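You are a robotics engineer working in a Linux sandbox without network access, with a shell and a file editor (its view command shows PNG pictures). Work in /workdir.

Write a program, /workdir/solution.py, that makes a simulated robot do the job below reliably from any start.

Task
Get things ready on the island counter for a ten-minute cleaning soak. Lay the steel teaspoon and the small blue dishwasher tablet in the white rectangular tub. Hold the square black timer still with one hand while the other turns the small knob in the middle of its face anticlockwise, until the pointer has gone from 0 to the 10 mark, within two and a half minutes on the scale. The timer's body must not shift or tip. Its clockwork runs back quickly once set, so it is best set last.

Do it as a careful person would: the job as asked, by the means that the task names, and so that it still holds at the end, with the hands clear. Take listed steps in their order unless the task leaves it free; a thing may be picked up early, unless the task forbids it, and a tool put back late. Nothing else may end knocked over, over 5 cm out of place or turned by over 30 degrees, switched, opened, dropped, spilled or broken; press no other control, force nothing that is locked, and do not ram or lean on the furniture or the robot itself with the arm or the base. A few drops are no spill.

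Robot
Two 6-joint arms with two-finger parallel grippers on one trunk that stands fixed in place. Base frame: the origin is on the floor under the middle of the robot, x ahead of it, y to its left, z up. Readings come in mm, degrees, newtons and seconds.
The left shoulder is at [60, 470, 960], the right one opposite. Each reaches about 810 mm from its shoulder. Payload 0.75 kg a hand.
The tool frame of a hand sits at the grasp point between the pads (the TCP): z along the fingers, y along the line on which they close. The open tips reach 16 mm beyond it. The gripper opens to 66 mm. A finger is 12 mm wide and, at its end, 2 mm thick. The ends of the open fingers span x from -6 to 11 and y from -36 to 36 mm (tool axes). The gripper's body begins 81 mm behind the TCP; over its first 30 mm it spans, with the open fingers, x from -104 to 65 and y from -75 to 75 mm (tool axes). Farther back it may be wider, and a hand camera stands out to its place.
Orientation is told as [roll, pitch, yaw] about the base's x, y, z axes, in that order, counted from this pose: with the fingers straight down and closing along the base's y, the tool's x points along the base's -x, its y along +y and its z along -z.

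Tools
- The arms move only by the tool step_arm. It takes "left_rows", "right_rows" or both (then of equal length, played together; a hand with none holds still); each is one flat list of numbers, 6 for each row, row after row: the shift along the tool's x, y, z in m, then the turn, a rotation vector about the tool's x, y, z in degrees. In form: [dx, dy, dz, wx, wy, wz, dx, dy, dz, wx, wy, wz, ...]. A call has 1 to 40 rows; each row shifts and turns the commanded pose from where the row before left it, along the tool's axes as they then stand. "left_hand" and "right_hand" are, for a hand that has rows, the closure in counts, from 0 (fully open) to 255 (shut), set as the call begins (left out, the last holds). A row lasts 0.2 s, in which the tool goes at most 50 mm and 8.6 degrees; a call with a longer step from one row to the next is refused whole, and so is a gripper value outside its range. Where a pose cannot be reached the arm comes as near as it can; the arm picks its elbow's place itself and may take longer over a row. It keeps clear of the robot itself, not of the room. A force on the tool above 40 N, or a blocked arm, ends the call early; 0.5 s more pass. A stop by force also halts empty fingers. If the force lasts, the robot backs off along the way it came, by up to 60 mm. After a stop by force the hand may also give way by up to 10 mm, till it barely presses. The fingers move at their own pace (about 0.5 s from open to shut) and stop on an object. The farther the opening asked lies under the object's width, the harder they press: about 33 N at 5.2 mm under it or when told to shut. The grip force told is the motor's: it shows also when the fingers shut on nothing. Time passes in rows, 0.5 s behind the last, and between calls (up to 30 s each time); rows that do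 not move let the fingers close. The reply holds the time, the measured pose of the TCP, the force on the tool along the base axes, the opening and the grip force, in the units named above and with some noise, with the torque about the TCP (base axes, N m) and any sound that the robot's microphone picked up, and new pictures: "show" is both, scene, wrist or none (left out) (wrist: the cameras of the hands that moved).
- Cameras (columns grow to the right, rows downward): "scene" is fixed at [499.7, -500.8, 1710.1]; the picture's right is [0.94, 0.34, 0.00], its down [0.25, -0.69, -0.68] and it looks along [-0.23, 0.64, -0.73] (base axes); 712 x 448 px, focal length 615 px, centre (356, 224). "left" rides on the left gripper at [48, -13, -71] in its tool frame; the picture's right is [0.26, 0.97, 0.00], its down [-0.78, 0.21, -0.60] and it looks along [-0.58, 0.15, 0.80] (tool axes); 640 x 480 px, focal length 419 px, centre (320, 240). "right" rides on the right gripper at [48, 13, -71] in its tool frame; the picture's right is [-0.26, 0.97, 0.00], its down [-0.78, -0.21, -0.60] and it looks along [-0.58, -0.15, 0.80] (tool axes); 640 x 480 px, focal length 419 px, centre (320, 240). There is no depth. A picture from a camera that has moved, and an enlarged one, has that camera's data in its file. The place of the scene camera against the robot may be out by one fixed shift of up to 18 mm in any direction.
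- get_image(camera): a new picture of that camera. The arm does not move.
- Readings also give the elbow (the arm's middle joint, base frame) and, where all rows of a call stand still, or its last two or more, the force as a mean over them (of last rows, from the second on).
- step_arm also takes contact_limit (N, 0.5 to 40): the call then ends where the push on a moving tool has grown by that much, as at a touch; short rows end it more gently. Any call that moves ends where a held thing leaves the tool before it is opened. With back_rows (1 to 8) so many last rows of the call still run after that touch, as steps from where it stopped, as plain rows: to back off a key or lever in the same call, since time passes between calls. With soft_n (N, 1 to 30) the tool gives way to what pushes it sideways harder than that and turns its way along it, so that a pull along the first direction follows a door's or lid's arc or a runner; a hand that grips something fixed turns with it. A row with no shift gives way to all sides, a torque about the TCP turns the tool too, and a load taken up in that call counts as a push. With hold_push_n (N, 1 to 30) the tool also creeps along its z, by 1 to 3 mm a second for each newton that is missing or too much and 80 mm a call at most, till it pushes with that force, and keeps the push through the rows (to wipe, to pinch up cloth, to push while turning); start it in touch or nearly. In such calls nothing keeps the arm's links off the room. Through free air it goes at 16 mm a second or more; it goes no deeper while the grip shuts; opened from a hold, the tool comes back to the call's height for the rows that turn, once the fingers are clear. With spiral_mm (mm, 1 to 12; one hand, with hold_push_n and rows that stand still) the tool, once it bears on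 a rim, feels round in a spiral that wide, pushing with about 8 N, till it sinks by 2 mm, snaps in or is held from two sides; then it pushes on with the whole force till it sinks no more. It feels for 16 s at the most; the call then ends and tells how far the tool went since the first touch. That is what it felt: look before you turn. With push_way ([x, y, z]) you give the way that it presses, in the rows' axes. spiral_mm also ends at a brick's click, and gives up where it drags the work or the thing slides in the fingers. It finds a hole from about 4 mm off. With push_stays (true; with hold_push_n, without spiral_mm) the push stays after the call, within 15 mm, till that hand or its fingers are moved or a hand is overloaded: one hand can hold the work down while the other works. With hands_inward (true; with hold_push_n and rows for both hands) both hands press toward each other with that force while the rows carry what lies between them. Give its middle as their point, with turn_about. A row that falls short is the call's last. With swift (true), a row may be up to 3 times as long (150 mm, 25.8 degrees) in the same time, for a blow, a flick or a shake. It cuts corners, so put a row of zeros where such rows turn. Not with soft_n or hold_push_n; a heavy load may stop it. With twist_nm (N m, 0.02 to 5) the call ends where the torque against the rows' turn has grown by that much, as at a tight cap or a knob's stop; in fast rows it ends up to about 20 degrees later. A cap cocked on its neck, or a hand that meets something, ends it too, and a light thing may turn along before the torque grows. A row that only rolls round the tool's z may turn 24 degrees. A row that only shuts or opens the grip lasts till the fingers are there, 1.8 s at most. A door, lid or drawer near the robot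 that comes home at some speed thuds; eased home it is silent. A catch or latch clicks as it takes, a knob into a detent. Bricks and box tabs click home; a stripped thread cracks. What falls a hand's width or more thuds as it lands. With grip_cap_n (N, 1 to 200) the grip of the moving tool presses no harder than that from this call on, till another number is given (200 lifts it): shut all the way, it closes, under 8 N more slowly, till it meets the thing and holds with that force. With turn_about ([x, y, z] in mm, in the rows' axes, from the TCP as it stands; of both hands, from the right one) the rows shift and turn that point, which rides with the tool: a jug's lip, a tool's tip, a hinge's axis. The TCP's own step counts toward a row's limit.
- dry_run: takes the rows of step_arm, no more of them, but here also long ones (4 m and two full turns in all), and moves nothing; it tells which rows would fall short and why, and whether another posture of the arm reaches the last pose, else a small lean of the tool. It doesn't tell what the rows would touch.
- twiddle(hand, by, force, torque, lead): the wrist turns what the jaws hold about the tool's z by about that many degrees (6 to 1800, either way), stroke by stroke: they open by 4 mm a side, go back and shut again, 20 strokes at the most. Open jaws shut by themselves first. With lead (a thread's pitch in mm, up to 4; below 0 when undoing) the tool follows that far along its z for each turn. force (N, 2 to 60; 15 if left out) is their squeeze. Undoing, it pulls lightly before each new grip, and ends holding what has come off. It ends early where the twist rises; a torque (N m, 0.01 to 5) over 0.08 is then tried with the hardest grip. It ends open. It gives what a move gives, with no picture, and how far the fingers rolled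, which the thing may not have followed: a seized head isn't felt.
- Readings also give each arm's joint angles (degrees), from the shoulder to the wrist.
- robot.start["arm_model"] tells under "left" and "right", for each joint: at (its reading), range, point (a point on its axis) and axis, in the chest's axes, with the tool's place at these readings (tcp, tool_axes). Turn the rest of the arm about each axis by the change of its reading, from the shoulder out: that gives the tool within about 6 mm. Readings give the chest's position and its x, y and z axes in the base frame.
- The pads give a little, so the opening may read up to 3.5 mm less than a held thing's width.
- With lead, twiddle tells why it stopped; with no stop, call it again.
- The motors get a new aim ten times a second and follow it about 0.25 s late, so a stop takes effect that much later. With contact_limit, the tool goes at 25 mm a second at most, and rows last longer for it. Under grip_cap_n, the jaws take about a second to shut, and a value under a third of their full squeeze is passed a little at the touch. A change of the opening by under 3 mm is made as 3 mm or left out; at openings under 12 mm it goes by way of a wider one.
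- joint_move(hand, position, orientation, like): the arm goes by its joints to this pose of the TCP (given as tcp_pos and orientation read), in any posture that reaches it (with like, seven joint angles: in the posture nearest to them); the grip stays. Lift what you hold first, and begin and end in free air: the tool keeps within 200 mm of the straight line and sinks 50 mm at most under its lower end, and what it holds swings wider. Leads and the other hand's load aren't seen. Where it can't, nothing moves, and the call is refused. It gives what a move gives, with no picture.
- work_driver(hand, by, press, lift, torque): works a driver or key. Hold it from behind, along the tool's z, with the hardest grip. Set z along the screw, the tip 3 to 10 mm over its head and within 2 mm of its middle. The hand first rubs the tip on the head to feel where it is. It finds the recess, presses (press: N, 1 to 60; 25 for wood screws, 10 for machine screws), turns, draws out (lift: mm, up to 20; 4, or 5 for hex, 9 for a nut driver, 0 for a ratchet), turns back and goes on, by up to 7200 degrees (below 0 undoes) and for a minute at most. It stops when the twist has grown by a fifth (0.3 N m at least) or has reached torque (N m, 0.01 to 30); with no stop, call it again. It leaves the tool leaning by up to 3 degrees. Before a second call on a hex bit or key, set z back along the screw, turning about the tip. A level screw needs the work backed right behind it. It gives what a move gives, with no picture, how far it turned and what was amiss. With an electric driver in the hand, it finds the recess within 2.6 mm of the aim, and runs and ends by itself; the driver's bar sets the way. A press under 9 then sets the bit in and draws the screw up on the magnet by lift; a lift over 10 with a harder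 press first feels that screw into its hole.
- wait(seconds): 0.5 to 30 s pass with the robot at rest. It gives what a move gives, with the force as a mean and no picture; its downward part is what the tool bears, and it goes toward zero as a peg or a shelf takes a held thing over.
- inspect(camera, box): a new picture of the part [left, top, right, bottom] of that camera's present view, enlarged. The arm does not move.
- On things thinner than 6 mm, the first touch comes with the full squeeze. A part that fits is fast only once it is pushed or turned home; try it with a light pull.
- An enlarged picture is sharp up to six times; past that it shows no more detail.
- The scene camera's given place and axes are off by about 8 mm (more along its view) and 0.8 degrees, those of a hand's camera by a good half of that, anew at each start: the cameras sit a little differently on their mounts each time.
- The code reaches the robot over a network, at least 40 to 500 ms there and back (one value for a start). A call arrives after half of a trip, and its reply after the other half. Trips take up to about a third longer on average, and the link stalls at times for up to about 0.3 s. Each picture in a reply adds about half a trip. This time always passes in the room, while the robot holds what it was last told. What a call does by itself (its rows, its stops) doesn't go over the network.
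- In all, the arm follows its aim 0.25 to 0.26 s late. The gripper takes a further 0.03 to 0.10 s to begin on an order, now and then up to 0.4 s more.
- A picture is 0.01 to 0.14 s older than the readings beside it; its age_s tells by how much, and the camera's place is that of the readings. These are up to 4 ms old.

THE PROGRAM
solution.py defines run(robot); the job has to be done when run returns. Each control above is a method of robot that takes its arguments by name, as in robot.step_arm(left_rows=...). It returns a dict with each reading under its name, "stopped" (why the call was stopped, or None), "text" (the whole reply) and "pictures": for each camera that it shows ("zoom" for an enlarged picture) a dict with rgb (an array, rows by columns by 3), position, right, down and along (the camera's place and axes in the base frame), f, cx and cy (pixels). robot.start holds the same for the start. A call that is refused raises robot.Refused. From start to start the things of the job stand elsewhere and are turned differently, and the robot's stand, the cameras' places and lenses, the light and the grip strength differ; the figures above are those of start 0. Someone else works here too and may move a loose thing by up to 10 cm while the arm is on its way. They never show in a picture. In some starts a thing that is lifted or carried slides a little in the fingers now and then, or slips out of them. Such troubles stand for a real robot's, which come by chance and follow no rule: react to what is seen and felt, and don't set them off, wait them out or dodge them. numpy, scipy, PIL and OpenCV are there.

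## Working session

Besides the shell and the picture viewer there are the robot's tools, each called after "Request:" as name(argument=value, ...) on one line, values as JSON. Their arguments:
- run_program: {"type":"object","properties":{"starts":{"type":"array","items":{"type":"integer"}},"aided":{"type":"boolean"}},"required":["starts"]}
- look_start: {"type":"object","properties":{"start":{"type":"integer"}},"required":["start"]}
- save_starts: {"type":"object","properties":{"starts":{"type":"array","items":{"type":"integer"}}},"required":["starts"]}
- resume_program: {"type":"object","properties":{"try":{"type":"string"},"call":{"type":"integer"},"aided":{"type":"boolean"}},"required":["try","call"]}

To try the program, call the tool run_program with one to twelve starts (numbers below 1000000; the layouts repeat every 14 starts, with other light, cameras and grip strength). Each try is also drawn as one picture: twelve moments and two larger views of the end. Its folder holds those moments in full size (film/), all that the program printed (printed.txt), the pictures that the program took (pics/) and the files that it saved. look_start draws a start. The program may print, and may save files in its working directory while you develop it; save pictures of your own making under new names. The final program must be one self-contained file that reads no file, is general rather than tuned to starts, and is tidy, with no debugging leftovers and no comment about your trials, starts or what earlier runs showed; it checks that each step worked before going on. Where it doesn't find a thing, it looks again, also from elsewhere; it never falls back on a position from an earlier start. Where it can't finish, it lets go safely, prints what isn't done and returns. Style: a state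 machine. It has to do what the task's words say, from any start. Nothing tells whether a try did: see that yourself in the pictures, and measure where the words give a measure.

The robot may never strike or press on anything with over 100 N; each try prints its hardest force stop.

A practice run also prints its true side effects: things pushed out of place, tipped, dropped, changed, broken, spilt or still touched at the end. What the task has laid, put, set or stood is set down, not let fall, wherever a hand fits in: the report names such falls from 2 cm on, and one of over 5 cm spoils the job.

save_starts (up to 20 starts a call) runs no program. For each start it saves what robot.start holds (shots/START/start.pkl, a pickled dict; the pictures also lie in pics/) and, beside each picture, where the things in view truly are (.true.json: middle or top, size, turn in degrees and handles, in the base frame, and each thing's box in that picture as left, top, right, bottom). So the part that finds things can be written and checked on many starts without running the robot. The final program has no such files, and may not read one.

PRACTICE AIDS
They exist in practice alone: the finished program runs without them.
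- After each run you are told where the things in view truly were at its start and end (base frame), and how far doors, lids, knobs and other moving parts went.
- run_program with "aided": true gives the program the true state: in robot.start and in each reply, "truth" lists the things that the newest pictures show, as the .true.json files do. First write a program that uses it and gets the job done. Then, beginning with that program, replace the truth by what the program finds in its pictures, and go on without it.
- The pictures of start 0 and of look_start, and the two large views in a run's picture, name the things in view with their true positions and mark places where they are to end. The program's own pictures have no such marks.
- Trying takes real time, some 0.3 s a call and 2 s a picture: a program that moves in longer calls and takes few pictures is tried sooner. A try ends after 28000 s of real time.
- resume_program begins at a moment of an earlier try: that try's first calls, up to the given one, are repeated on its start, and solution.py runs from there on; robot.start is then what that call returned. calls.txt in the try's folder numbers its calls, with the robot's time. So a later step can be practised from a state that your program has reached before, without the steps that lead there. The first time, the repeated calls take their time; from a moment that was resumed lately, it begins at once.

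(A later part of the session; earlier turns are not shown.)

```bash
cd /workdir && cat build.sh && wc -l src/* && ls dev && ls runs | tail -8
```

```text
#!/bin/bash
cd /workdir
if [ "$1" = final ]; then cat src/p*.py > solution.py; else cat src/p*.py dev/wrap.py $1 > solution.py; fi
python -m pyflakes solution.py 2>/dev/null | head; python -c "import ast;ast.parse(open('/workdir/solution.py').read())"; wc -l solution.py
   126 src/p1_geometry.py
   186 src/p2_shapes.py
   295 src/p3_vision.py
   252 src/p4_eyes.py
   421 src/p5_plan.py
   146 src/p6_arms.py
   141 src/p7_skills.py
   436 src/p8_job.py
  2003 total
all.py
base.py
cache.py
cal.py
cal2.py
calib.pkl
calls.py
cmds.py
dims.py
dims2.py
dims3.py
drops.py
e1.py
e2.py
e3.py
e4.py
e5.py
e6.py
e7.py
e8.py
ed.py
faults.py
fing.py
fit0.py
gaps.py
lay.py
lib.py
mock.py
mos.py
ortho.py
play.py
plot.py
press.py
reach.py
sag1.py
sag2.py
sag3.py
show.py
t.py
t1.py
t10.py
t11.py
t12.py
t13.py
t14.py
t15.py
t16.py
t17.py
t2.py
t3.py
t4.py
t5.py
t6.py
t7.py
t8.py
t9.py
v.py
v2.py
views.py
wrap.py
022_start28
022_start30
022_start32
022_start36
022_start37
022_start39
022_start41
022_start43
```

```bash
cd /workdir && cat src/p1* src/p2*
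```

```text
"""Lay the teaspoon and the dishwasher tablet in the tub, then set the timer to ten minutes.

Lengths are in mm and angles in degrees; poses are 4 x 4 matrices. The hand cameras find the
things by their edges, and the same edges calibrate the arms. The job itself is the state machine
`Job` at the end of the file.
"""
import contextlib
import copy
import functools
import itertools
from collections import namedtuple

import cv2
import numpy as np
from scipy.spatial import cKDTree
from scipy.spatial.transform import Rotation

# ------------------------------------------------------------------------------------ geometry

X, Y, Z = np.eye(3)


def frame(rotation=np.eye(3), origin=(0, 0, 0)):
    rotation, origin = np.asarray(rotation, float), np.asarray(origin, float)
    pose = np.zeros(np.broadcast_shapes(rotation.shape[:-2], origin.shape[:-1]) + (4, 4))
    pose[..., :3, :3], pose[..., :3, 3], pose[..., 3, 3] = rotation, origin, 1
    return pose


def shift(x=0, y=0, z=0):
    return frame(origin=np.stack(np.broadcast_arrays(x, y, z), -1))


def spin(axis, degrees):
    """The pose that turns about a coordinate axis, given as 'x', 'y' or 'z'."""
    angle = np.radians(degrees)
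    i, j = {"x": (1, 2), "y": (2, 0), "z": (0, 1)}[axis]
    pose = np.tile(np.eye(4), np.shape(angle) + (1, 1))
    pose[..., i, i] = pose[..., j, j] = np.cos(angle)
    pose[..., j, i], pose[..., i, j] = np.sin(angle), -np.sin(angle)
    return pose


def undo(pose):
    back = np.swapaxes(pose[..., :3, :3], -1, -2)
    return frame(back, -(back @ pose[..., :3, 3:])[..., 0])


def carry(pose, points):
    """Points (..., n, 3) of a pose's own frame, told in the outer frame."""
    return points @ np.swapaxes(pose[..., :3, :3], -1, -2) + pose[..., None, :3, 3]


def length(vectors):
    return np.linalg.norm(vectors, axis=-1)


def unit(vectors):
    return vectors / (length(vectors)[..., None] + 1e-12)


def wrap(angle, period=360):
    return (angle + period / 2) % period - period / 2


def turn_vector(pose):
    return Rotation.from_matrix(pose[..., :3, :3]).as_rotvec(degrees=True)


def turn_matrix(vector):
    return Rotation.from_rotvec(vector, degrees=True).as_matrix()


def blend(start, end, fractions):
    """Poses on the straight way from one pose to another."""
    step, part = undo(start) @ end, np.asarray(fractions, float)[:, None]
    return start @ frame(turn_matrix(part * turn_vector(step)), part * step[:3, 3])


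# ---------------------------------------------------------------------------------- kinematics

SIDE = {"left": 1, "right": -1}
OTHER = {"left": "right", "right": "left"}
SHOULDER = {hand: np.array([60.0, 470.0 * side, 960.0]) for hand, side in SIDE.items()}
UPPER_ARM, FOREARM, HAND, BEND = 305.85, 300.0, 199.8, 11.227
POINTING_DOWN = spin("y", 180)
FULL_OPENING = 66.0


def forward(hand, joints):
    """The tool's pose for joints (waist, shoulder, elbow, forearm roll, wrist pitch, wrist roll)."""
    q, side = np.moveaxis(np.asarray(joints, float), -1, 0), SIDE[hand]
    return (frame(origin=SHOULDER[hand]) @ spin("z", -side * q[0]) @ spin("y", q[1] + BEND)
            @ shift(z=UPPER_ARM) @ spin("y", q[2] - BEND) @ shift(z=FOREARM)
            @ spin("z", -side * q[3]) @ spin("y", q[4]) @ spin("z", -side * q[5]) @ shift(z=HAND))


def inverse(hand, pose):
    """Joints for a pose; out of reach, the elbow's angle goes on falling below a straight arm's."""
    side = SIDE[hand]
    wrist = pose[..., :3, 3] - HAND * pose[..., :3, 2] - SHOULDER[hand]
    cosine = (length(wrist) ** 2 - UPPER_ARM ** 2 - FOREARM ** 2) / (2 * UPPER_ARM * FOREARM)
    fold = np.arccos(np.clip(cosine, -1, 1))
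    lean = (np.arctan2(length(wrist[..., :2]), wrist[..., 2])
            - np.arctan2(FOREARM * np.sin(fold), UPPER_ARM + FOREARM * np.cos(fold)))
    waist = np.arctan2(wrist[..., 1], wrist[..., 0])
    m = spin("y", -np.degrees(lean + fold)) @ spin("z", -np.degrees(waist)) @ pose
    joints = np.degrees(np.stack([
        -side * waist, lean, fold - np.maximum(cosine - 1, 0),
        -side * np.arctan2(m[..., 1, 2], m[..., 0, 2]), np.arccos(np.clip(m[..., 2, 2], -1, 1)),
        -side * np.arctan2(m[..., 2, 1], -m[..., 2, 0])], -1))
    return joints + [0, -BEND, BEND, 0, 0, 0]


def elbow_place(hand, joints):
    q = np.moveaxis(np.asarray(joints, float), -1, 0)
    return SHOULDER[hand] + UPPER_ARM * (spin("z", -SIDE[hand] * q[0]) @ spin("y", q[1] + BEND))[..., :3, 2]


def camera_mount(hand):
    """The hand camera's nominal pose in the tool's frame; its axes are right, down and along."""
    side = SIDE[hand]
    right, along = unit(np.array([[0.2614 * side, 0.9652, 0], [-0.5755, 0.1559 * side, 0.8028]]))
    return frame(np.column_stack([right, np.cross(along, right), along]), [48.3, -13 * side, -71])


# -------------------------------------------------------------------------------------- shapes
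# Each thing's own frame lies under its middle, on the counter. The timer faces along its x, and
# the spoon's bowl points along its x.

COUNTER = 950.0
TUB = np.array([190.0, 130.0, 67.4])
TUB_WALL, TUB_CORNER = 4.0, 8.0
TABLET = np.array([36.0, 26.0, 16.0])
TIMER_SIDE, TIMER_DEPTH, TIMER_CORNER, TIMER_BEVEL = 195.2, 44.2, 24.9, 3.9
KNOB_RADIUS, KNOB_FRONT, POINTER_HEIGHT = 12.0, 19.0, 2.4
DIAL = frame(np.column_stack([Y, Z, X]), [22.85, 0, 98])  # the middle of the timer's face, z outwards
SPOON = np.array([  # along the spoon: x, half width, height
    [-69, 0, 0.5], [-66.5, 4.9, 0.5], [-61, 6.4, 0.6], [-40, 5.8, 3.9], [-15, 3.7, 8], [5, 2.6, 10.5],
    [14, 2.8, 10.3], [21, 3.1, 7.5], [26, 6, 6.8], [34, 11.8, 6.1], [45, 14.3, 6.5], [56, 12.7, 7.8],
    [64, 6.5, 10.7], [68.6, 0, 11]])
FINGER_TIP = 17.5

# An edge is a row: point, tangent, the normals of the two faces that meet there (the second is zero
# for a painted edge), the radius of its rounding, and its look.
POINT, TANGENT, FACE_A, FACE_B, RADIUS, LOOK = slice(0, 3), slice(3, 6), slice(6, 9), slice(9, 12), 12, 13
DARKER, EITHER, BRIGHTER, LINE = range(4)


def edge(start, end, face_a, face_b=None, radius=0.0, look=EITHER, pitch=6.0):
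    """Probes along a straight edge; seen from `face_a`, a painted one has its inside on its left."""
    start, end = np.asarray(start, float), np.asarray(end, float)
    count = max(1, round(length(end - start) / pitch))
    if face_b is None:
        face_b, tangent = np.zeros(3), unit(end - start)
    else:
        tangent = np.cross(face_a, face_b)
    return np.array([np.r_[start + (end - start) * (k + 0.5) / count, tangent, face_a, face_b, radius, look]
                     for k in range(count)])


def ring(width, depth, corner, z):
    """A closed rounded rectangle, anticlockwise."""
    points = []
    for k, (sx, sy) in enumerate([(1, 1), (-1, 1), (-1, -1), (1, -1)]):
        for angle in np.radians(90 * k + np.linspace(0, 90, 2 + int(corner // 5))):
            points.append([sx * (width / 2 - corner) + corner * np.cos(angle),
                           sy * (depth / 2 - corner) + corner * np.sin(angle), z])
    return np.array(points + points[:1])


def rim(points, cap, outwards, radius, look, pitch):
    """The edge between a flat cap and the walls that stand along an anticlockwise ring."""
    return np.vstack([edge(a, b, cap, outwards * unit(np.cross(b - a, Z)), radius, look, pitch)
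                      for a, b in zip(points, points[1:]) if length(b - a) > 0.1])


def box_edges(width, depth, low, high, corner, bevel, look, pitch):
    inner = width - 2 * bevel, depth - 2 * bevel, corner - bevel
    edges = [rim(ring(*inner, high - bevel), Z, 1, bevel, look, pitch),
             rim(ring(*inner, low + bevel), -Z, 1, bevel, look, pitch)]
    for sx in (-1, 1):
        for sy in (-1, 1):
            x, y = sx * (width / 2 - corner), sy * (depth / 2 - corner)
            edges.append(edge([x, y, low + bevel], [x, y, high - bevel], sx * X, sy * Y, corner, look, pitch))
    return np.vstack(edges)


def painted(points, look, pitch):
    """The outline of a patch that faces up, given anticlockwise."""
    return np.vstack([edge(a, b, Z, None, 0, look, pitch) for a, b in zip(points, points[1:])])


def placed(pose, edges):
    edges = edges.copy()
    edges[:, POINT] = carry(pose, edges[:, POINT])
    for part in (TANGENT, FACE_A, FACE_B):
        edges[:, part] = edges[:, part] @ pose[:3, :3].T
    return edges


def timer_edges():
    angles = np.radians(np.arange(17) * 22.5)
    circle = np.column_stack([np.cos(angles), np.sin(angles), 0 * angles]).round(9)
    marks = [edge(way * 47.5, way * 55, Z, None, 0, LINE, 4) for way in spin("z", np.arange(1, 12) * 30)[:, :3, 1]]
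    body = box_edges(TIMER_SIDE, TIMER_SIDE, -TIMER_DEPTH / 2, TIMER_DEPTH / 2, TIMER_CORNER, TIMER_BEVEL, DARKER, 6)
    face = np.vstack([painted(88.9 * np.sign(circle) * np.abs(circle) ** 0.316, BRIGHTER, 6), *marks])
    edges = np.vstack([placed(shift(-DIAL[0, 3]) @ DIAL, body), placed(DIAL, face)])
    return edges[edges[:, 2] > 7]  # the foot and the shadow hide the lowest edges


def tub_edges():
    half = TUB_WALL / 2
    lip = ring(TUB[0] - TUB_WALL, TUB[1] - TUB_WALL, TUB_CORNER - half, TUB[2] - half)
    return np.vstack([box_edges(*TUB[:2], 1, TUB[2], TUB_CORNER, half, EITHER, 4), rim(lip, Z, -1, half, EITHER, 4)])


def finger_edges(opening):
    edges = []
    for side in (-1, 1):
        corners = np.array([[14.4, 17.2, -18], [7, 1.7, 18], [7, 0, 18], [-3, 0, 18], [-20, 4.7, -30]])
        corners = (corners + [0, opening / 2, 0]) * [1, side, 1]
        facing = unit(np.array([1, -0.3 * side, -0.5]))
        edges += [edge(*corners[k:k + 2][::side], facing, None, 0, DARKER, pitch)
                  for k, pitch in ((0, 3), (2, 1.5), (3, 3))]
    return np.vstack(edges)


def box_balls(low, high, pitch, radius):
    """The surface of a box as rows (x, y, z, radius)."""
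    axes = [np.linspace(a, b, 1 + int(np.ceil((b - a) / pitch))) for a, b in zip(low, high)]
    grid = np.stack(np.meshgrid(*axes), -1).reshape(-1, 3)
    grid = grid[((grid == low) | (grid == high)).any(1)]
    return np.column_stack([grid, np.full(len(grid), radius)])


def box_gap(points, half, corner=0.0):
    """Distance to a box about the origin; below zero inside."""
    beyond = np.abs(points) - half + corner
    return length(np.maximum(beyond, 0)) + np.minimum(beyond.max(-1), 0) - corner


def prism_gap(across, along):
    return np.hypot(np.maximum(across, 0), np.maximum(along, 0)) + np.minimum(np.maximum(across, along), 0)


def timer_gap(points):
    x, y, z = carry(undo(DIAL), points).T
    body = prism_gap(box_gap(np.column_stack([x, y]), 98, TIMER_CORNER), np.abs(points[:, 0]) - DIAL[0, 3])
    knob = prism_gap(np.hypot(x, y) - KNOB_RADIUS, np.abs(z) - KNOB_FRONT)
    foot = box_gap(points - [-25, 0, 0], [15, 80, 12])
    return np.minimum(np.minimum(body, knob), foot)


def tub_gap(points):
    wall = np.abs(box_gap(points[:, :2], TUB[:2] / 2, TUB_CORNER) + TUB_WALL / 2) - TUB_WALL / 2
    return prism_gap(wall, points[:, 2] - TUB[2])


def spoon_gap(points):
    return np.minimum(box_gap(points, [69, 6, 11]), box_gap(points - [46, 0, 0], [23, 15, 11], 6))


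# For the eyes a shape has edges, which show in one of a picture's channels with at least some contrast,
# the turn after which it looks the same, and the steps (x, y, yaw) in which it is sought. For planning it
# has its distance function, balls on its surface, and a line of points (x, height) by which to pinch it.
Shape = namedtuple("Shape", "edges channel contrast symmetry steps gap balls spine", defaults=(None,) * 5)


def spoon_shape(profile, pinched):
    outline = np.vstack([profile * [1, -1, 1], profile[-2::-1]])
    balls = np.vstack([np.column_stack([outline - Z, np.ones(len(outline))]), [45, 0, 1, 1]])
    along = np.linspace(*pinched, 7)
    return Shape(painted(outline, EITHER, 4), "colour", 0.025, 360, (10, 10, 12), spoon_gap, balls,
                 np.column_stack([along, np.interp(along, profile[:, 0], profile[:, 2]) - 1]))


def tablet_shape(turn=None):
    """The tablet with its blue layer up, or turned over in some way."""
    edges, size = box_edges(35.4, 25.4, 10.2, 15.3, 3, 1.8, BRIGHTER, 2), TABLET
    if turn is not None:
        white, border = box_edges(34.3, 24.3, 0.2, 10.5, 2, 1, EITHER, 2), ring(34.3, 24.3, 2, 9.5)
        lines = [edge(a, b, unit(np.cross(b - a, Z)), None, 0, EITHER, 2) for a, b in zip(border, border[1:])]
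        edges = np.vstack([edges[edges[:, 2] > 12.5], white[white[:, 2] < 9], *lines])
        edges[:, LOOK], size = EITHER, np.abs(turn[:3, :3]) @ TABLET
        edges = placed(shift(z=size[2] / 2) @ turn @ shift(z=-TABLET[2] / 2), edges)
        edges = edges[edges[:, 2] > 4]  # the shadow blurs the lowest edges
    half = size * [0.5, 0.5, 1]
    return Shape(edges, "blue" if turn is None else "colour", 0.03, 180 if size[2] < 20 else 360, (9, 9, 30),
                 lambda points: box_gap(points, half), box_balls(half * [-1, -1, 0], half, 18, 0),
                 np.array([[-1, 0.62 * size[2]], [1, 0.62 * size[2]]]))


TIMER_HULL = carry(DIAL, np.vstack([ring(TIMER_SIDE, TIMER_SIDE, TIMER_CORNER, z) for z in (0, -TIMER_DEPTH)]))
TUB_HULL = np.vstack([ring(*TUB[:2], TUB_CORNER, z) for z in (0, TUB[2])])
TUB_WALLS = [np.array([[*corner * (TUB[:2] / 2 - TUB_WALL), z] for corner in pair for z in (TUB_WALL, TUB[2])])
             for pair in np.array([[(1, 1), (-1, 1)], [(-1, 1), (-1, -1)], [(-1, -1), (1, -1)], [(1, -1), (1, 1)]])]
HULLS = {"timer": TIMER_HULL, "tub": TUB_HULL}
SHAPES = {  # the ways in which each thing can lie, the usual one first
    "timer": [Shape(timer_edges(), "grey", 0.06, 360, (12, 12, 10), timer_gap,
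                    np.column_stack([TIMER_HULL, np.ones(len(TIMER_HULL))]))],
    "tub": [Shape(tub_edges(), "colour", 0.015, 180, (12, 12, 10), tub_gap,
                  box_balls([-93, -63, 2], [93, 63, 65], 22, 2))],
    "tablet": [tablet_shape(turn) for turn in (None, spin("x", 180), spin("x", 90), spin("y", 90))],
    "spoon": [spoon_shape(SPOON, (-18, 14)), spoon_shape(SPOON * [1, 1, -1] + [0, 0, 12.5], (-42, -18))]}


def lying(place, rest=0.0):
    """The pose of a thing at place = (x, y, yaw) that rests so high above the counter."""
    place = np.asarray(place, float)
    return shift(place[..., 0], place[..., 1], COUNTER + rest) @ spin("z", place[..., 2])
```

```bash
cd /workdir && cat src/p3* 
```

```text
# -------------------------------------------------------------------------------------- vision

WAYS = 16  # directions of an edge that are told apart


def sample(image, pixels):
    flat = (pixels - 0.5).astype(np.float32).reshape(len(pixels), -1, 2)
    values = cv2.remap(image, flat[..., 0], flat[..., 1], cv2.INTER_LINEAR, borderMode=cv2.BORDER_REPLICATE)
    return values.reshape(pixels.shape[:-1] + (-1,))


class View:
    """A hand camera's picture with the readings that belong to it."""

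    def __init__(self, hand, picture, joints, opening):
        self.hand, self.joints, self.opening = hand, joints, opening
        self.rgb = picture["rgb"].astype(np.float32)
        self.focal, self.centre = float(picture["f"]), np.array([picture["cx"], picture["cy"]], float)
        self.size = np.array(self.rgb.shape[1::-1])
        self.scale = cv2.GaussianBlur(self.rgb.mean(2), (0, 0), 2.5) + 25
        self.blockers = []  # convex parts of the other arm and what the hand holds, in the base frame

    def signal(self, channel):
        if channel == "blue":
            return self.rgb[..., 2:] - self.rgb[..., :1]
        if channel == "colour":
            return self.rgb / np.float32(np.sqrt(3))
        return self.rgb.mean(2, keepdims=True)

    def pixels(self, points):
        """Where points of the camera's frame show."""
        return self.centre + self.focal * points[..., :2] / np.maximum(points[..., 2:], 5)

    def free_of(self, solids, margin=4):
        """A mask of the picture outside some convex solids, given as points of the camera's frame."""
        mask = np.ones(self.rgb.shape[:2], np.uint8)
        for solid in solids:
            ahead = solid[solid[:, 2] > 10]
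            if len(ahead) > 2:
                cv2.fillConvexPoly(mask, cv2.convexHull(self.pixels(ahead).round().astype(np.int32)), 0)
        return cv2.erode(mask, np.ones((2 * margin + 1,) * 2, np.uint8), borderValue=0)

    def shows(self, mask, points):
        """Which points of the camera's frame lie in the mask."""
        column, row = np.moveaxis(np.clip(self.pixels(points), 0, self.size - 1).astype(int), -1, 0)
        return (mask[row, column] > 0) & (points[..., 2] > 10)


class EdgeMatcher:
    """Scores many guesses at once by how well a thing's edges would lie on those of a picture."""

    def __init__(self, view, shape, mask, zoom):
        def resized(image):
            return cv2.resize(image, None, fx=zoom, fy=zoom, interpolation=cv2.INTER_AREA)

        edges = shape.edges[shape.edges[:, LOOK] != LINE]
        self.edges = edges[np.linspace(0, len(edges) - 1, min(len(edges), 130)).astype(int)].astype(np.float32)
        self.focal, self.centre = view.focal * zoom, view.centre * zoom
        self.mask, scale = resized(mask), resized(view.scale)
        signal = cv2.GaussianBlur(resized(view.signal(shape.channel)), (0, 0), 0.8)
        gx, gy = (np.atleast_3d(cv2.Sobel(signal, -1, *order, scale=0.125)) for order in ((1, 0), (0, 1)))
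        xx, xy, yy = (gx * gx).sum(2), (gx * gy).sum(2), (gy * gy).sum(2)
        total = xx + yy + (shape.contrast * scale) ** 2
        self.responses = []
        for angle in np.arange(WAYS) * 2 * np.pi / WAYS:
            c, s = float(np.cos(angle)), float(np.sin(angle))
            response = ((c * c * xx + 2 * c * s * xy + s * s * yy) / total) ** 2 * self.mask
            response = response if gx.shape[2] > 1 else response * (c * gx + s * gy > 0)[..., 0]
            self.responses.append((100 * response).astype(np.uint8))
        self.tables = {}

    def table(self, slack):
        if slack not in self.tables:
            disc = cv2.getStructuringElement(cv2.MORPH_ELLIPSE, (2 * slack + 1,) * 2)
            spread = np.array([cv2.blur(cv2.dilate(r, disc), (slack | 1,) * 2) for r in self.responses])
            table = (spread - (0.4 * spread.mean(0) + 25).round().astype(np.int8)) * self.mask
            self.tables[slack] = np.pad(table.astype(np.int8), ((0, 0), (1, 1), (1, 1)))
        return self.tables[slack]

    def score(self, poses, slack):
        """`poses` are poses of the thing in the camera's frame; `slack` is in pixels."""
        table, e = self.table(slack), self.edges
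        poses, eyes = poses.astype(np.float32), undo(poses)[:, :3, 3].astype(np.float32)
        points = e[:, POINT] + e[:, RADIUS, None] * unit(e[:, FACE_A] + e[:, FACE_B])
        lifted = np.vstack([points.T, np.ones(len(e), np.float32)])
        front_a, front_b = (eyes @ e[:, face].T > (points * e[:, face]).sum(1) for face in (FACE_A, FACE_B))
        gain = np.float32(self.focal) / np.maximum(poses[:, 2] @ lifted, 5)
        column, row = (np.clip(poses[:, k] @ lifted * gain + np.float32(self.centre[k] + 1), 0,
                               table.shape[2 - k] - 1).astype(np.int32) for k in (0, 1))
        lines = np.hstack([np.cross(points, e[:, TANGENT]), e[:, TANGENT]]).T
        nx, ny = (np.hstack([poses[:, k, :3], np.cross(eyes, poses[:, k, :3])]) @ lines for k in (0, 1))
        way = (np.arctan2(ny, nx) * np.float32(WAYS / 2 / np.pi) + np.float32(WAYS + 0.5)).astype(np.int32)
        way = (way + WAYS // 2 * (front_b != (e[:, LOOK] == BRIGHTER))) % WAYS
        return (table.ravel()[(way * table.shape[1] + row) * table.shape[2] + column] * (front_a != front_b)).sum(1)


def best_guesses(score, low, high, step, rng, count=4):
    """A few well separated peaks of score(guesses, slack), sought from coarse to fine."""
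    def scores(guesses, slack):
        return np.concatenate([score(guesses[k:k + 1000], slack) for k in range(0, len(guesses), 1000)])

    low, high, step = (np.asarray(v, float) for v in (low, high, step))
    axes = [np.linspace(a, b, 1 + int(np.ceil((b - a) / d))) for a, b, d in zip(low, high, step)]
    grid = np.stack(np.meshgrid(*axes), -1).reshape(-1, len(step))
    grid = grid[np.argsort(-scores(grid, 7))[:5000]]
    best = grid[np.sort(np.unique(grid // (2.5 * step), axis=0, return_index=True)[1])]  # one for each neighbourhood
    for slack, keep, spread in ((4, 180, 0.6), (4, 90, 0.35), (2, 45, 0.25), (2, 25, 0.12)):
        trials = best[:keep] + spread * step * rng.normal(size=(25,) + best[:keep].shape)
        trials[0] = best[:keep]
        values = scores(trials.reshape(-1, len(step)), slack).reshape(len(trials), -1)
        best = trials[values.argmax(0), np.arange(values.shape[1])][np.argsort(-values.max(0))]
    peaks = []
    for guess in best:
        if len(peaks) < count and all(np.abs((guess - peak) / step).max() > 1.5 for peak in peaks):
            peaks.append(guess)
    return peaks


def outline(edges, pose):
    """The edge points that show from a camera, their outward normals in its picture, and their looks."""
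    rays = edges[:, POINT] - undo(pose)[:3, 3]
    front_a, front_b = ((rays * edges[:, face]).sum(1) < 0 for face in (FACE_A, FACE_B))
    normals = unit(np.cross(rays, edges[:, TANGENT])) * np.where(front_a, 1, -1)[:, None]
    grazing = ~edges[:, FACE_B].any(1) & ((unit(rays) * edges[:, FACE_A]).sum(1) > -0.2)
    shown = (front_a != front_b) & ~grazing
    points = edges[:, POINT] + edges[:, RADIUS, None] * normals
    return points[shown], unit(normals[shown] @ pose[:2, :3].T), edges[shown, LOOK]


def edge_offsets(view, contrast, signal, pixels, normals, looks, reach):
    """How far along its normal each edge lies from where it is expected, and whether it is there."""
    steps = np.arange(-reach - 2.5, reach + 2.6, 0.5)
    across = normals[:, ::-1] * [1, -1]
    profile = sample(signal, pixels[:, None, None] + steps[:, None, None] * normals[:, None, None]
                     + np.array([-1.5, 0, 1.5])[:, None] * across[:, None, None]).mean(2)
    slope = (profile[:, 6:-2] - profile[:, 2:-6]) / 2
    groove = (profile[:, 8:] + profile[:, :-8])[..., 0] / 2 - profile[:, 4:-4, 0]
    looks = looks[:, None]
    strength = np.select([looks == DARKER, looks == BRIGHTER, looks == LINE],
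                         [np.maximum(slope[..., 0], -0.4 * slope[..., 0]), -slope[..., 0], groove], length(slope))
    before, here, after = strength[:, :-2], strength[:, 1:-1], strength[:, 2:]
    steps = steps[5:-5]
    merit = here * (here >= before) * (here >= after) * np.exp(-(steps / reach) ** 2)
    at = np.arange(len(merit)), merit.argmax(1)
    offsets = steps[at[1]] + 0.25 * (before[at] - after[at]) / np.minimum(before[at] - 2 * here[at] + after[at], -1e-6)
    return offsets, (merit[at] > 0) & (here[at] > contrast * sample(view.scale, pixels)[:, 0])


# ---------------------------------------------------------------------------------- estimation

# An arm's errors: joint offsets and the shoulder's shift, the same again for the part that changes
# with the posture, and the camera's shift and turn on its mount.
STEADY, PASSING, MOUNT = slice(0, 9), slice(9, 18), slice(18, 24)
ARM_SPREAD = np.r_[0.6, 0.4, 0.4, 2.3, 2, 2, 7, 6, 4, [0.05] * 3, [0.1] * 3, [0.5] * 3, [4] * 3, [0.25] * 3]
SLOTS = {"left": np.arange(24), "right": np.arange(24, 48), "fingers": np.arange(0),
         **{name: 48 + 3 * k + np.arange(3) for k, name in enumerate(SHAPES)}}


class Fit(namedtuple("Fit", "belief hits probes surprise")):
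    """How a thing's edges matched a picture, and the belief that follows from it."""

    @property
    def merit(self):
        return self.hits - 0.7 * self.probes - 0.5 * self.surprise

    @property
    def good(self):
        return self.hits >= 25 and self.merit > 2 and self.surprise < 25


class Belief:
    """A Kalman filter over the errors of both arms and the places (x, y, yaw) of the things."""

    def __init__(self):
        self.state = np.zeros(48 + 3 * len(SHAPES))
        self.cover = np.diag(np.r_[ARM_SPREAD, ARM_SPREAD, np.ones(3 * len(SHAPES))] ** 2)
        self.shape, self.rest = {}, {}  # of each thing whose place is known: how it lies, and how high
        self.last_joints = {hand: np.zeros(6) for hand in SIDE}
        self.counter = np.zeros((4, 3))  # its edges: outward normal and distance

    def copy(self):
        twin = Belief.__new__(Belief)
        twin.__dict__ = {key: value.copy() for key, value in self.__dict__.items()}
        return twin

    def place(self, name):
        return self.state[SLOTS[name]].copy()

    def pose(self, name):
        return lying(self.place(name), self.rest[name])

    def inside_counter(self, points):
        return (self.counter[:, 2] - points[..., :2] @ self.counter[:, :2].T).min(-1)

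    def within_tub(self, place):
        return box_gap((undo(self.pose("tub")) @ [*place[:2], COUNTER, 1])[:2], TUB[:2] / 2) < -TUB_WALL

    def contents(self):
        return [name for name, rest in self.rest.items() if rest]

    def forget(self, name):
        self.shape.pop(name, None)
        self.rest.pop(name, None)

    def assume(self, name, place, rest=0.0, shape=None, spread=15.0):
        """Forget what is known of a thing, and take it to be about here."""
        slots = SLOTS[name]
        self.state[slots], self.rest[name], self.shape[name] = place, rest, shape or SHAPES[name][0]
        self.cover[slots], self.cover[:, slots] = 0, 0
        self.cover[slots, slots] = spread ** 2

    def displace(self, name, motion, spread):
        pose = motion @ self.pose(name)
        place = [*pose[:2, 3], np.degrees(np.arctan2(pose[1, 0], pose[0, 0]))]
        self.assume(name, place, self.rest[name], self.shape[name], spread)

    def loosen(self, name, spread):
        self.cover[SLOTS[name], SLOTS[name]] += spread ** 2

    def move_on(self, view):
        """Let the posture's own share of an arm's errors fade with the way that the arm has gone."""
        kept = 0.95 * np.exp(-length(view.joints - self.last_joints[view.hand]) / 60)
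        slots = SLOTS[view.hand][PASSING]
        self.state[slots] *= kept
        self.cover[slots] *= kept
        self.cover[:, slots] *= kept
        self.cover[slots, slots] += (1 - kept ** 2) * ARM_SPREAD[PASSING] ** 2
        self.last_joints[view.hand] = view.joints

    def _errors(self, hand, state=None):
        arm = (self.state if state is None else state)[..., SLOTS[hand]]
        both = arm[..., STEADY] + arm[..., PASSING]
        return both[..., :6], both[..., 6:], arm[..., MOUNT]

    def tool(self, hand, joints, state=None):
        """Where the tool truly is at these joint readings."""
        offsets, moved, _ = self._errors(hand, state)
        return frame(origin=moved) @ forward(hand, joints + offsets)

    def joints(self, hand, pose):
        """The joint readings at which the tool truly has this pose."""
        offsets, moved, _ = self._errors(hand)
        return inverse(hand, frame(origin=-moved) @ pose) - offsets

    def mount(self, hand, state=None):
        error, nominal = self._errors(hand, state)[2], camera_mount(hand)
        return frame(turn_matrix(error[..., 3:]) @ nominal[:3, :3], nominal[:3, 3] + error[..., :3])

    def camera(self, view, state=None):
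        return self.tool(view.hand, view.joints, state) @ self.mount(view.hand, state)

    def seen_from(self, view, name, state):
        """The pose of a thing, or of the fingers, in the camera's frame."""
        if name == "fingers":
            return undo(self.mount(view.hand, state))
        return undo(self.camera(view, state)) @ lying(state[..., SLOTS[name]], self.rest[name])

    def fit(self, view, name, mask, guess=None, reaches=(7, 4, 2.5, 2, 2)):
        """Pull the estimate onto a thing's edges in a picture, sought within fewer and fewer pixels.

        This belief stays as it is."""
        shape = Shape(finger_edges(view.opening), "grey", 0.03) if name == "fingers" else self.shape[name]
        slots, state, signal = np.r_[SLOTS[view.hand], SLOTS[name]], self.state.copy(), view.signal(shape.channel)
        if guess is not None:
            state[SLOTS[name]] = guess
        nudges = np.vstack([np.zeros(len(state)), np.eye(len(state))[slots] * 0.01])
        prior = self.cover[np.ix_(slots, slots)]
        for reach in reaches:
            poses = self.seen_from(view, name, state + nudges)
            points, normals, looks = outline(shape.edges, poses[0])
            shown = view.shows(mask, carry(poses[0], points))
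            if shown.sum() < 12:
                return Fit(self, 0, int(shown.sum()), 0.0)
            points, normals, looks = carry(poses, points[shown]), normals[shown], looks[shown]
            pixels = view.pixels(points)
            noise = np.hypot(0.7, 0.3 * view.focal / points[0, :, 2])
            reach *= np.median(noise) / 0.7
            offsets, found = edge_offsets(view, shape.contrast, signal, pixels[0], normals, looks, reach)
            slopes = ((pixels[1:] - pixels[0]) * normals).sum(-1).T / 0.01
            wanted, misses = offsets + slopes @ (state - self.state)[slots], offsets
            for _ in range(4):
                weights = found / noise ** 2 / (1 + (3 * misses / reach) ** 2) ** 2
                weights /= max(1.0, found.sum() / 50)  # neighbouring probes share their errors
                information = slopes.T @ (slopes * weights[:, None])
                gain = self.cover[:, slots] @ np.linalg.inv(np.eye(len(slots)) + information @ prior)
                change = gain @ (slopes.T @ (weights * wanted))
                misses = wanted - slopes @ change[slots]
            state = self.state + change
        result = self.copy()
        result.state, cover = state, self.cover - gain @ information @ self.cover[slots]
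        result.cover = (cover + cover.T) / 2
        hits = found & (np.abs(misses) < np.hypot(0.75, 0.6 * view.focal / points[0, :, 2]))
        return Fit(result, int(hits.sum()), len(found), float(change[slots] @ np.linalg.solve(prior, change[slots])))
```

```bash
cd /workdir && cat -n src/p4* 
```

```text
     1	
     2	WORK_AREA = np.array([[230.0, -400.0], [850.0, 460.0]])  # lowest and highest x, y at which things are sought
     3	
     4	
     5	def finger_solids(opening):
     6	    """Both fingers as clouds of corner points in the tool's frame."""
     7	    corners = np.array([[7, 0, 18], [-3, 0, 18], [7, 2, 18], [-29, 7, -54], [-20, 9, -75], [-20, 28, -75],
     8	                        [-29, 28, -54], [18, 25, -36], [28, 28, -50], [28, 7, -52]], float)
     9	    return [(corners + [0, opening / 2, 0]) * [1, side, 1] for side in (-1, 1)]
    10	
    11	
    12	def level_grid(half_x, half_y, pitch, z):
    13	    x, y = np.meshgrid(np.arange(-half_x, half_x + 1, pitch), np.arange(-half_y, half_y + 1, pitch))
    14	    return np.stack([x, y, np.full(x.shape, z)], -1)
    15	
    16	
    17	def pointer_points(angles, radii):
    18	    """Points on the pointer, in the dial's frame, for each of some angles that it may stand at."""
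    19	    return carry(spin("z", angles), np.array([[0, radius, POINTER_HEIGHT] for radius in radii]))
    20	
    21	
    22	class Eyes:
    23	    """Finds the things in the hand cameras' pictures and keeps the belief up to date."""
    24	
    25	    def __init__(self):
    26	        self.belief = Belief()
    27	        self.rng = np.random.default_rng(0)
    28	
    29	    def calibrate_mount(self, views):
    30	        """Place a camera on its mount by the open fingers, which stay sharp in the mean of its views."""
    31	        view = copy.copy(views[0])
    32	        view.rgb = np.mean([v.rgb for v in views], 0)
    33	        view.scale = np.mean([v.scale for v in views], 0)
    34	        mask, nominal = view.free_of([]), camera_mount(view.hand)
    35	        matcher = EdgeMatcher(view, Shape(finger_edges(view.opening), "grey", 0.03), mask, 0.5)
    36	        fits = []
    37	        for guess in best_guesses(lambda g, slack: matcher.score(undo(frame(origin=g) @ nominal), slack),
    38	                                  [-12] * 3, [12] * 3, [2, 2, 3], self.rng, 2):
    39	            trial = self.belief.copy()
    40	            trial.state[SLOTS[view.hand][MOUNT][:3]] = guess
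    41	            fits.append(trial.fit(view, "fingers", mask))
    42	        self.belief = max(fits, key=lambda fit: fit.hits).belief
    43	
    44	    def past_fingers(self, view, solids):
    45	        """The part of a picture that is hidden neither by the hand's own fingers nor by these convex solids."""
    46	        camera, mount = self.belief.camera(view), self.belief.mount(view.hand)
    47	        return view.free_of([carry(undo(camera), solid) for solid in solids]
    48	                            + [carry(undo(mount), finger) for finger in finger_solids(view.opening)])
    49	
    50	    def mask(self, view, name, rest=0.0):
    51	        """The part of a picture in which nothing that is known hides this thing."""
    52	        belief, solids = self.belief, list(view.blockers)
    53	        eye = belief.camera(view)[:2, 3]
    54	        away = {thing: length(belief.place(thing)[:2] - eye) for thing in HULLS if thing in belief.shape}
    55	        for other, distance in away.items():
    56	            if distance < away.get(name, np.inf):
    57	                parts = TUB_WALLS if other == "tub" and rest else [HULLS[other]]
    58	                solids += [carry(belief.pose(other), part) for part in parts]
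    59	        return self.past_fingers(view, solids)
    60	
    61	    def guesses(self, views, name, shape, low, high, rest=0.0):
    62	        """Likely places of a thing, between two corners (x, y) or (x, y, yaw)."""
    63	        scorers = []
    64	        for view in views:
    65	            camera = self.belief.camera(view)
    66	            zoom = min(1.0, max(0.3, 1.3 * (camera[2, 3] - COUNTER) / view.focal))
    67	            scorers.append((EdgeMatcher(view, shape, self.mask(view, name, rest), zoom), undo(camera)))
    68	
    69	        def score(places, slack):
    70	            poses = lying(places, rest)
    71	            return sum(matcher.score(back @ poses, slack) for matcher, back in scorers)
    72	
    73	        return best_guesses(score, [*low, 0][:3], [*high, shape.symmetry - shape.steps[2]][:3], shape.steps, self.rng)
    74	
    75	    def follow(self, view, name, slack=0, spread=0.0):
    76	        """Fit a thing where it is believed to be; failing that, up to `slack` mm from there.
    77	
    78	        The second try takes the thing to have moved by about `spread`, else the arm to be off."""
    79	        belief, rest = self.belief, self.belief.rest[name]
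    80	        mask = self.mask(view, name, rest)
    81	        fit = belief.fit(view, name, mask)
    82	        if slack and not fit.good and fit.probes > 20:
    83	            belief, room = belief.copy(), np.array([slack, slack, 10])
    84	            belief.loosen(name, spread)
    85	            guesses = self.guesses([view], name, belief.shape[name], belief.place(name) - room,
    86	                                   belief.place(name) + room, rest)
    87	            fits = [belief.fit(view, name, mask, guess) for guess in [None, *guesses]]
    88	            fits.append(belief.fit(view, name, mask, reaches=(14, 9, 6, 4, 2.5, 2, 2)))
    89	            second = max(fits, key=lambda each: each.merit)
    90	            fit = second if second.merit > 8 else fit
    91	        if fit.good:
    92	            self.belief = fit.belief
    93	        return fit
    94	
    95	    def discover(self, views, name):
    96	        """Seek a large thing all over the counter, picture by picture, and take the clearest sight."""
    97	        best = None
    98	        for view in views:
    99	            mask = self.mask(view, name)
   100	            for guess in self.guesses([view], name, SHAPES[name][0], *WORK_AREA):
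   101	                trial = self.belief.copy()
   102	                trial.move_on(view)
   103	                trial.assume(name, guess)
   104	                fit = trial.fit(view, name, mask)
   105	                if fit.good and (best is None or fit.merit > best.merit):
   106	                    best = fit
   107	            if best and best.merit > 45:
   108	                break
   109	        if best:
   110	            self.belief.assume(name, best.belief.place(name), spread=40)
   111	        return best is not None
   112	
   113	    def track(self, views, fitted):
   114	        """Follow the known things through pictures of arms that may be far off, adding to the set of good fits."""
   115	        for view in 2 * views:
   116	            self.belief.move_on(view)
   117	            for name in self.belief.shape:
   118	                if (view, name) not in fitted and self.follow(view, name, 50).good:
   119	                    fitted.add((view, name))
   120	        return fitted
   121	
   122	    def agreement(self, views):
   123	        """The share of the large things' edges that show where they should, for the arm that does worse."""
   124	        counts, belief = {hand: np.zeros(2) for hand in SIDE}, self.belief.copy()
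   125	        for view, name in itertools.product(views, HULLS):
   126	            belief.move_on(view)
   127	            fit = belief.fit(view, name, self.mask(view, name))
   128	            counts[view.hand] += fit.hits, fit.probes
   129	        return min(hits / (probes + 20) for hits, probes in counts.values())
   130	
   131	    def calibrate_arms(self, views):
   132	        """Find the tub and the timer, and by them the errors of both arms; tells whether that has worked.
   133	
   134	        An early false match can mislead all the others, so several orders are tried till all agree."""
   135	        blank, best = self.belief, (0.75, self.belief)
   136	        for ordered, (second, first) in itertools.product((views, views[::-1]), itertools.permutations(HULLS)):
   137	            self.belief = blank.copy()
   138	            fitted = self.track(ordered, set()) if self.discover(views, first) else set()
   139	            before = self.belief.copy()
   140	            if len(fitted) > 1 and self.locate(views, second, *WORK_AREA):
   141	                before.assume(second, self.belief.place(second))
   142	                self.belief = before
   143	                self.track(ordered, fitted)
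   144	                best = max(best, (self.agreement(views), self.belief), key=lambda entry: entry[0])
   145	            if best[0] > 0.87:
   146	                break
   147	        self.belief = best[1]
   148	        return self.belief is not blank
   149	
   150	    def locate(self, views, name, low, high, rest=0.0, shape=None, least=4):
   151	        """Seek a thing in all the pictures at once; keep the place that they agree on best."""
   152	        before, best, shape = self.belief, (least, self.belief), shape or SHAPES[name][0]
   153	        guesses = self.guesses(views, name, shape, low, high, rest)
   154	        for guess in guesses + [guesses[0] + [0, 0, 180]] * (shape.symmetry == 360):
   155	            self.belief, merit = before.copy(), 0
   156	            self.belief.assume(name, guess, rest, shape)
   157	            for view in views:
   158	                self.belief.move_on(view)
   159	                fit = self.follow(view, name)
   160	                merit += fit.merit if fit.good else min(0, 0.3 * fit.merit)
   161	            if merit > best[0] and self.plausible(views, name):
   162	                best = merit, self.belief
   163	        self.belief = best[1]
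   164	        return best[0] > least
   165	
   166	    def blue_among(self, view, points, mask):
   167	        """Those of some points that show in a picture and are much bluer there than most of them."""
   168	        seen = carry(undo(self.belief.camera(view)), points)
   169	        shown = view.shows(mask, seen)
   170	        red, _, blue = np.log(sample(view.rgb, view.pixels(seen))[shown] + 10).T
   171	        return points[shown][blue - red > np.median(blue - red) + 0.5] if shown.sum() > 600 else points[:0]
   172	
   173	    def plausible(self, views, name):
   174	        """A small thing rests on the tub's floor just when it is within the tub, and the tablet shows some blue."""
   175	        belief, rest = self.belief, self.belief.rest[name]
   176	        if name not in HULLS and belief.within_tub(belief.place(name)) != bool(rest):
   177	            return False
   178	        around = carry(belief.pose(name), level_grid(36, 36, 1, 4))
   179	        return name != "tablet" or any(len(self.blue_among(view, around, self.mask(view, name, rest))) > 15
   180	                                       for view in views)
   181	
   182	    def spot_tablet_in_tub(self, view):
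   183	        """Know the tablet in the tub by its blue alone, as it may lean on the spoon there."""
   184	        floor = carry(self.belief.pose("tub"), level_grid(88, 58, 2, TUB_WALL + TABLET[2]))
   185	        patch = self.blue_among(view, floor, self.mask(view, "tablet", TUB_WALL))
   186	        if len(patch) > 70:
   187	            self.belief.assume("tablet", [*np.median(patch, 0)[:2], 0], TUB_WALL)
   188	        return len(patch) > 70
   189	
   190	    def find(self, views, name, low, high):
   191	        """Seek a thing between two corners, however it lies; a small one is sought in the tub first."""
   192	        if name in HULLS:
   193	            return len(views) > 1 and self.locate(views, name, low, high, least=30)
   194	        if name == "tablet" and any(self.spot_tablet_in_tub(view) for view in views):
   195	            return True
   196	        tub = self.belief.place("tub")[:2]
   197	        return any(self.locate(views, name, *area, shape) for shape in SHAPES[name]
   198	                   for area in ((tub - 90, tub + 90, TUB_WALL), (low, high, 0.0)))
   199	
   200	    def review(self, view, sought=None):
   201	        """Check the known things against a new picture, and return their fits. The one sought may have shifted."""
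   202	        self.belief.move_on(view)
   203	        fits = {}
   204	        for name in [name for name in SHAPES if name in self.belief.shape]:
   205	            self.belief.loosen(name, 0.5)
   206	            fits[name] = self.follow(view, name, 20 * (name == sought), 4 if name in HULLS else 12)
   207	        return fits
   208	
   209	    def counter_edges(self, views):
   210	        """The rectangle about the things in which the counter is smooth, as rows (outward normal, distance)."""
   211	        points, square = level_grid(420, 548, 4, COUNTER) + [580, 48, 0], np.ones((3, 3), np.uint8)
   212	        covered, rough = np.zeros((2,) + points.shape[:2], np.uint8)
   213	        for view in views:
   214	            seen = carry(undo(self.belief.camera(view)), points)
   215	            shown = cv2.erode(view.shows(self.mask(view, "counter"), seen).astype(np.uint8), square)
   216	            colour = np.log(sample(cv2.GaussianBlur(view.rgb, (0, 0), 1), view.pixels(seen)) + 20)
   217	            covered |= shown
   218	            rough |= shown & (cv2.morphologyEx(colour, cv2.MORPH_GRADIENT, square).max(-1) > 0.1)
   219	        cells, rough = points[covered > 0], rough[covered > 0]
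   220	        bare = np.all([shape.gap(carry(undo(self.belief.pose(name)), cells)) > 22
   221	                       for name, shape in self.belief.shape.items()], 0)
   222	        cells, rough = cells[bare, :2], rough[bare]
   223	        places = np.array([self.belief.place(name)[:2] for name in self.belief.shape])
   224	
   225	        def side(angle):
   226	            way, across = spin("z", angle)[:2, :2].T
   227	            start = (places @ way).max()
   228	            beyond = cells @ way - start
   229	            band = (beyond > 0) & (beyond < 240) & (np.abs((cells - places.mean(0)) @ across) < 150)
   230	            bins = (beyond[band] // 4).astype(int)
   231	            share = np.bincount(bins, rough[band], 60) / (np.bincount(bins, minlength=60) + 5)
   232	            return (share[1:] - share[:-1]).max(), [*way, start + 4 * np.argmax(np.r_[share, 1] > 0.6)]
   233	
   234	        rectangles = [[side(angle + 90 * k) for k in range(4)] for angle in range(90)]
   235	        return np.array([row for _, row in max(rectangles, key=lambda sides: sum(rise for rise, _ in sides))])
   236	
   237	    def pointer(self, view):
   238	        """The pointer's angle, anticlockwise from the 0 mark; None if the picture does not show it."""
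   239	        dial, angles = self.belief.pose("timer") @ DIAL, np.arange(-30, 200, 0.5)
   240	        knob = np.vstack([ring(2 * KNOB_RADIUS, 2 * KNOB_RADIUS, KNOB_RADIUS, z) for z in (0, KNOB_FRONT)])
   241	        camera = self.belief.camera(view)
   242	        points = carry(undo(camera) @ dial, pointer_points(angles, np.linspace(20, 44, 13)))
   243	        shown = view.shows(self.past_fingers(view, [carry(dial, knob)]), points)
   244	        red = np.log(sample(view.rgb, view.pixels(points))[..., 0] + 10)  # both the face and its sector are bright in red
   245	        darkness = np.minimum(red[:-40], red[40:]) - (red[18:-22] + red[20:-20] + red[22:-18]) / 3
   246	        shown = shown[:-40] & shown[20:-20] & shown[40:]
   247	        darkness = (darkness * shown).sum(1) / np.maximum(shown.sum(1), 5)
   248	        if darkness.max() < 0.2 or unit((undo(dial) @ camera)[:3, 3])[2] < 0.35:
   249	            return None
   250	        weights = np.maximum(darkness - 0.6 * darkness.max(), 0) * (np.abs(np.arange(len(darkness)) - darkness.argmax()) < 16)
   251	        return float(weights @ angles[20:-20] / weights.sum())
   252	
```

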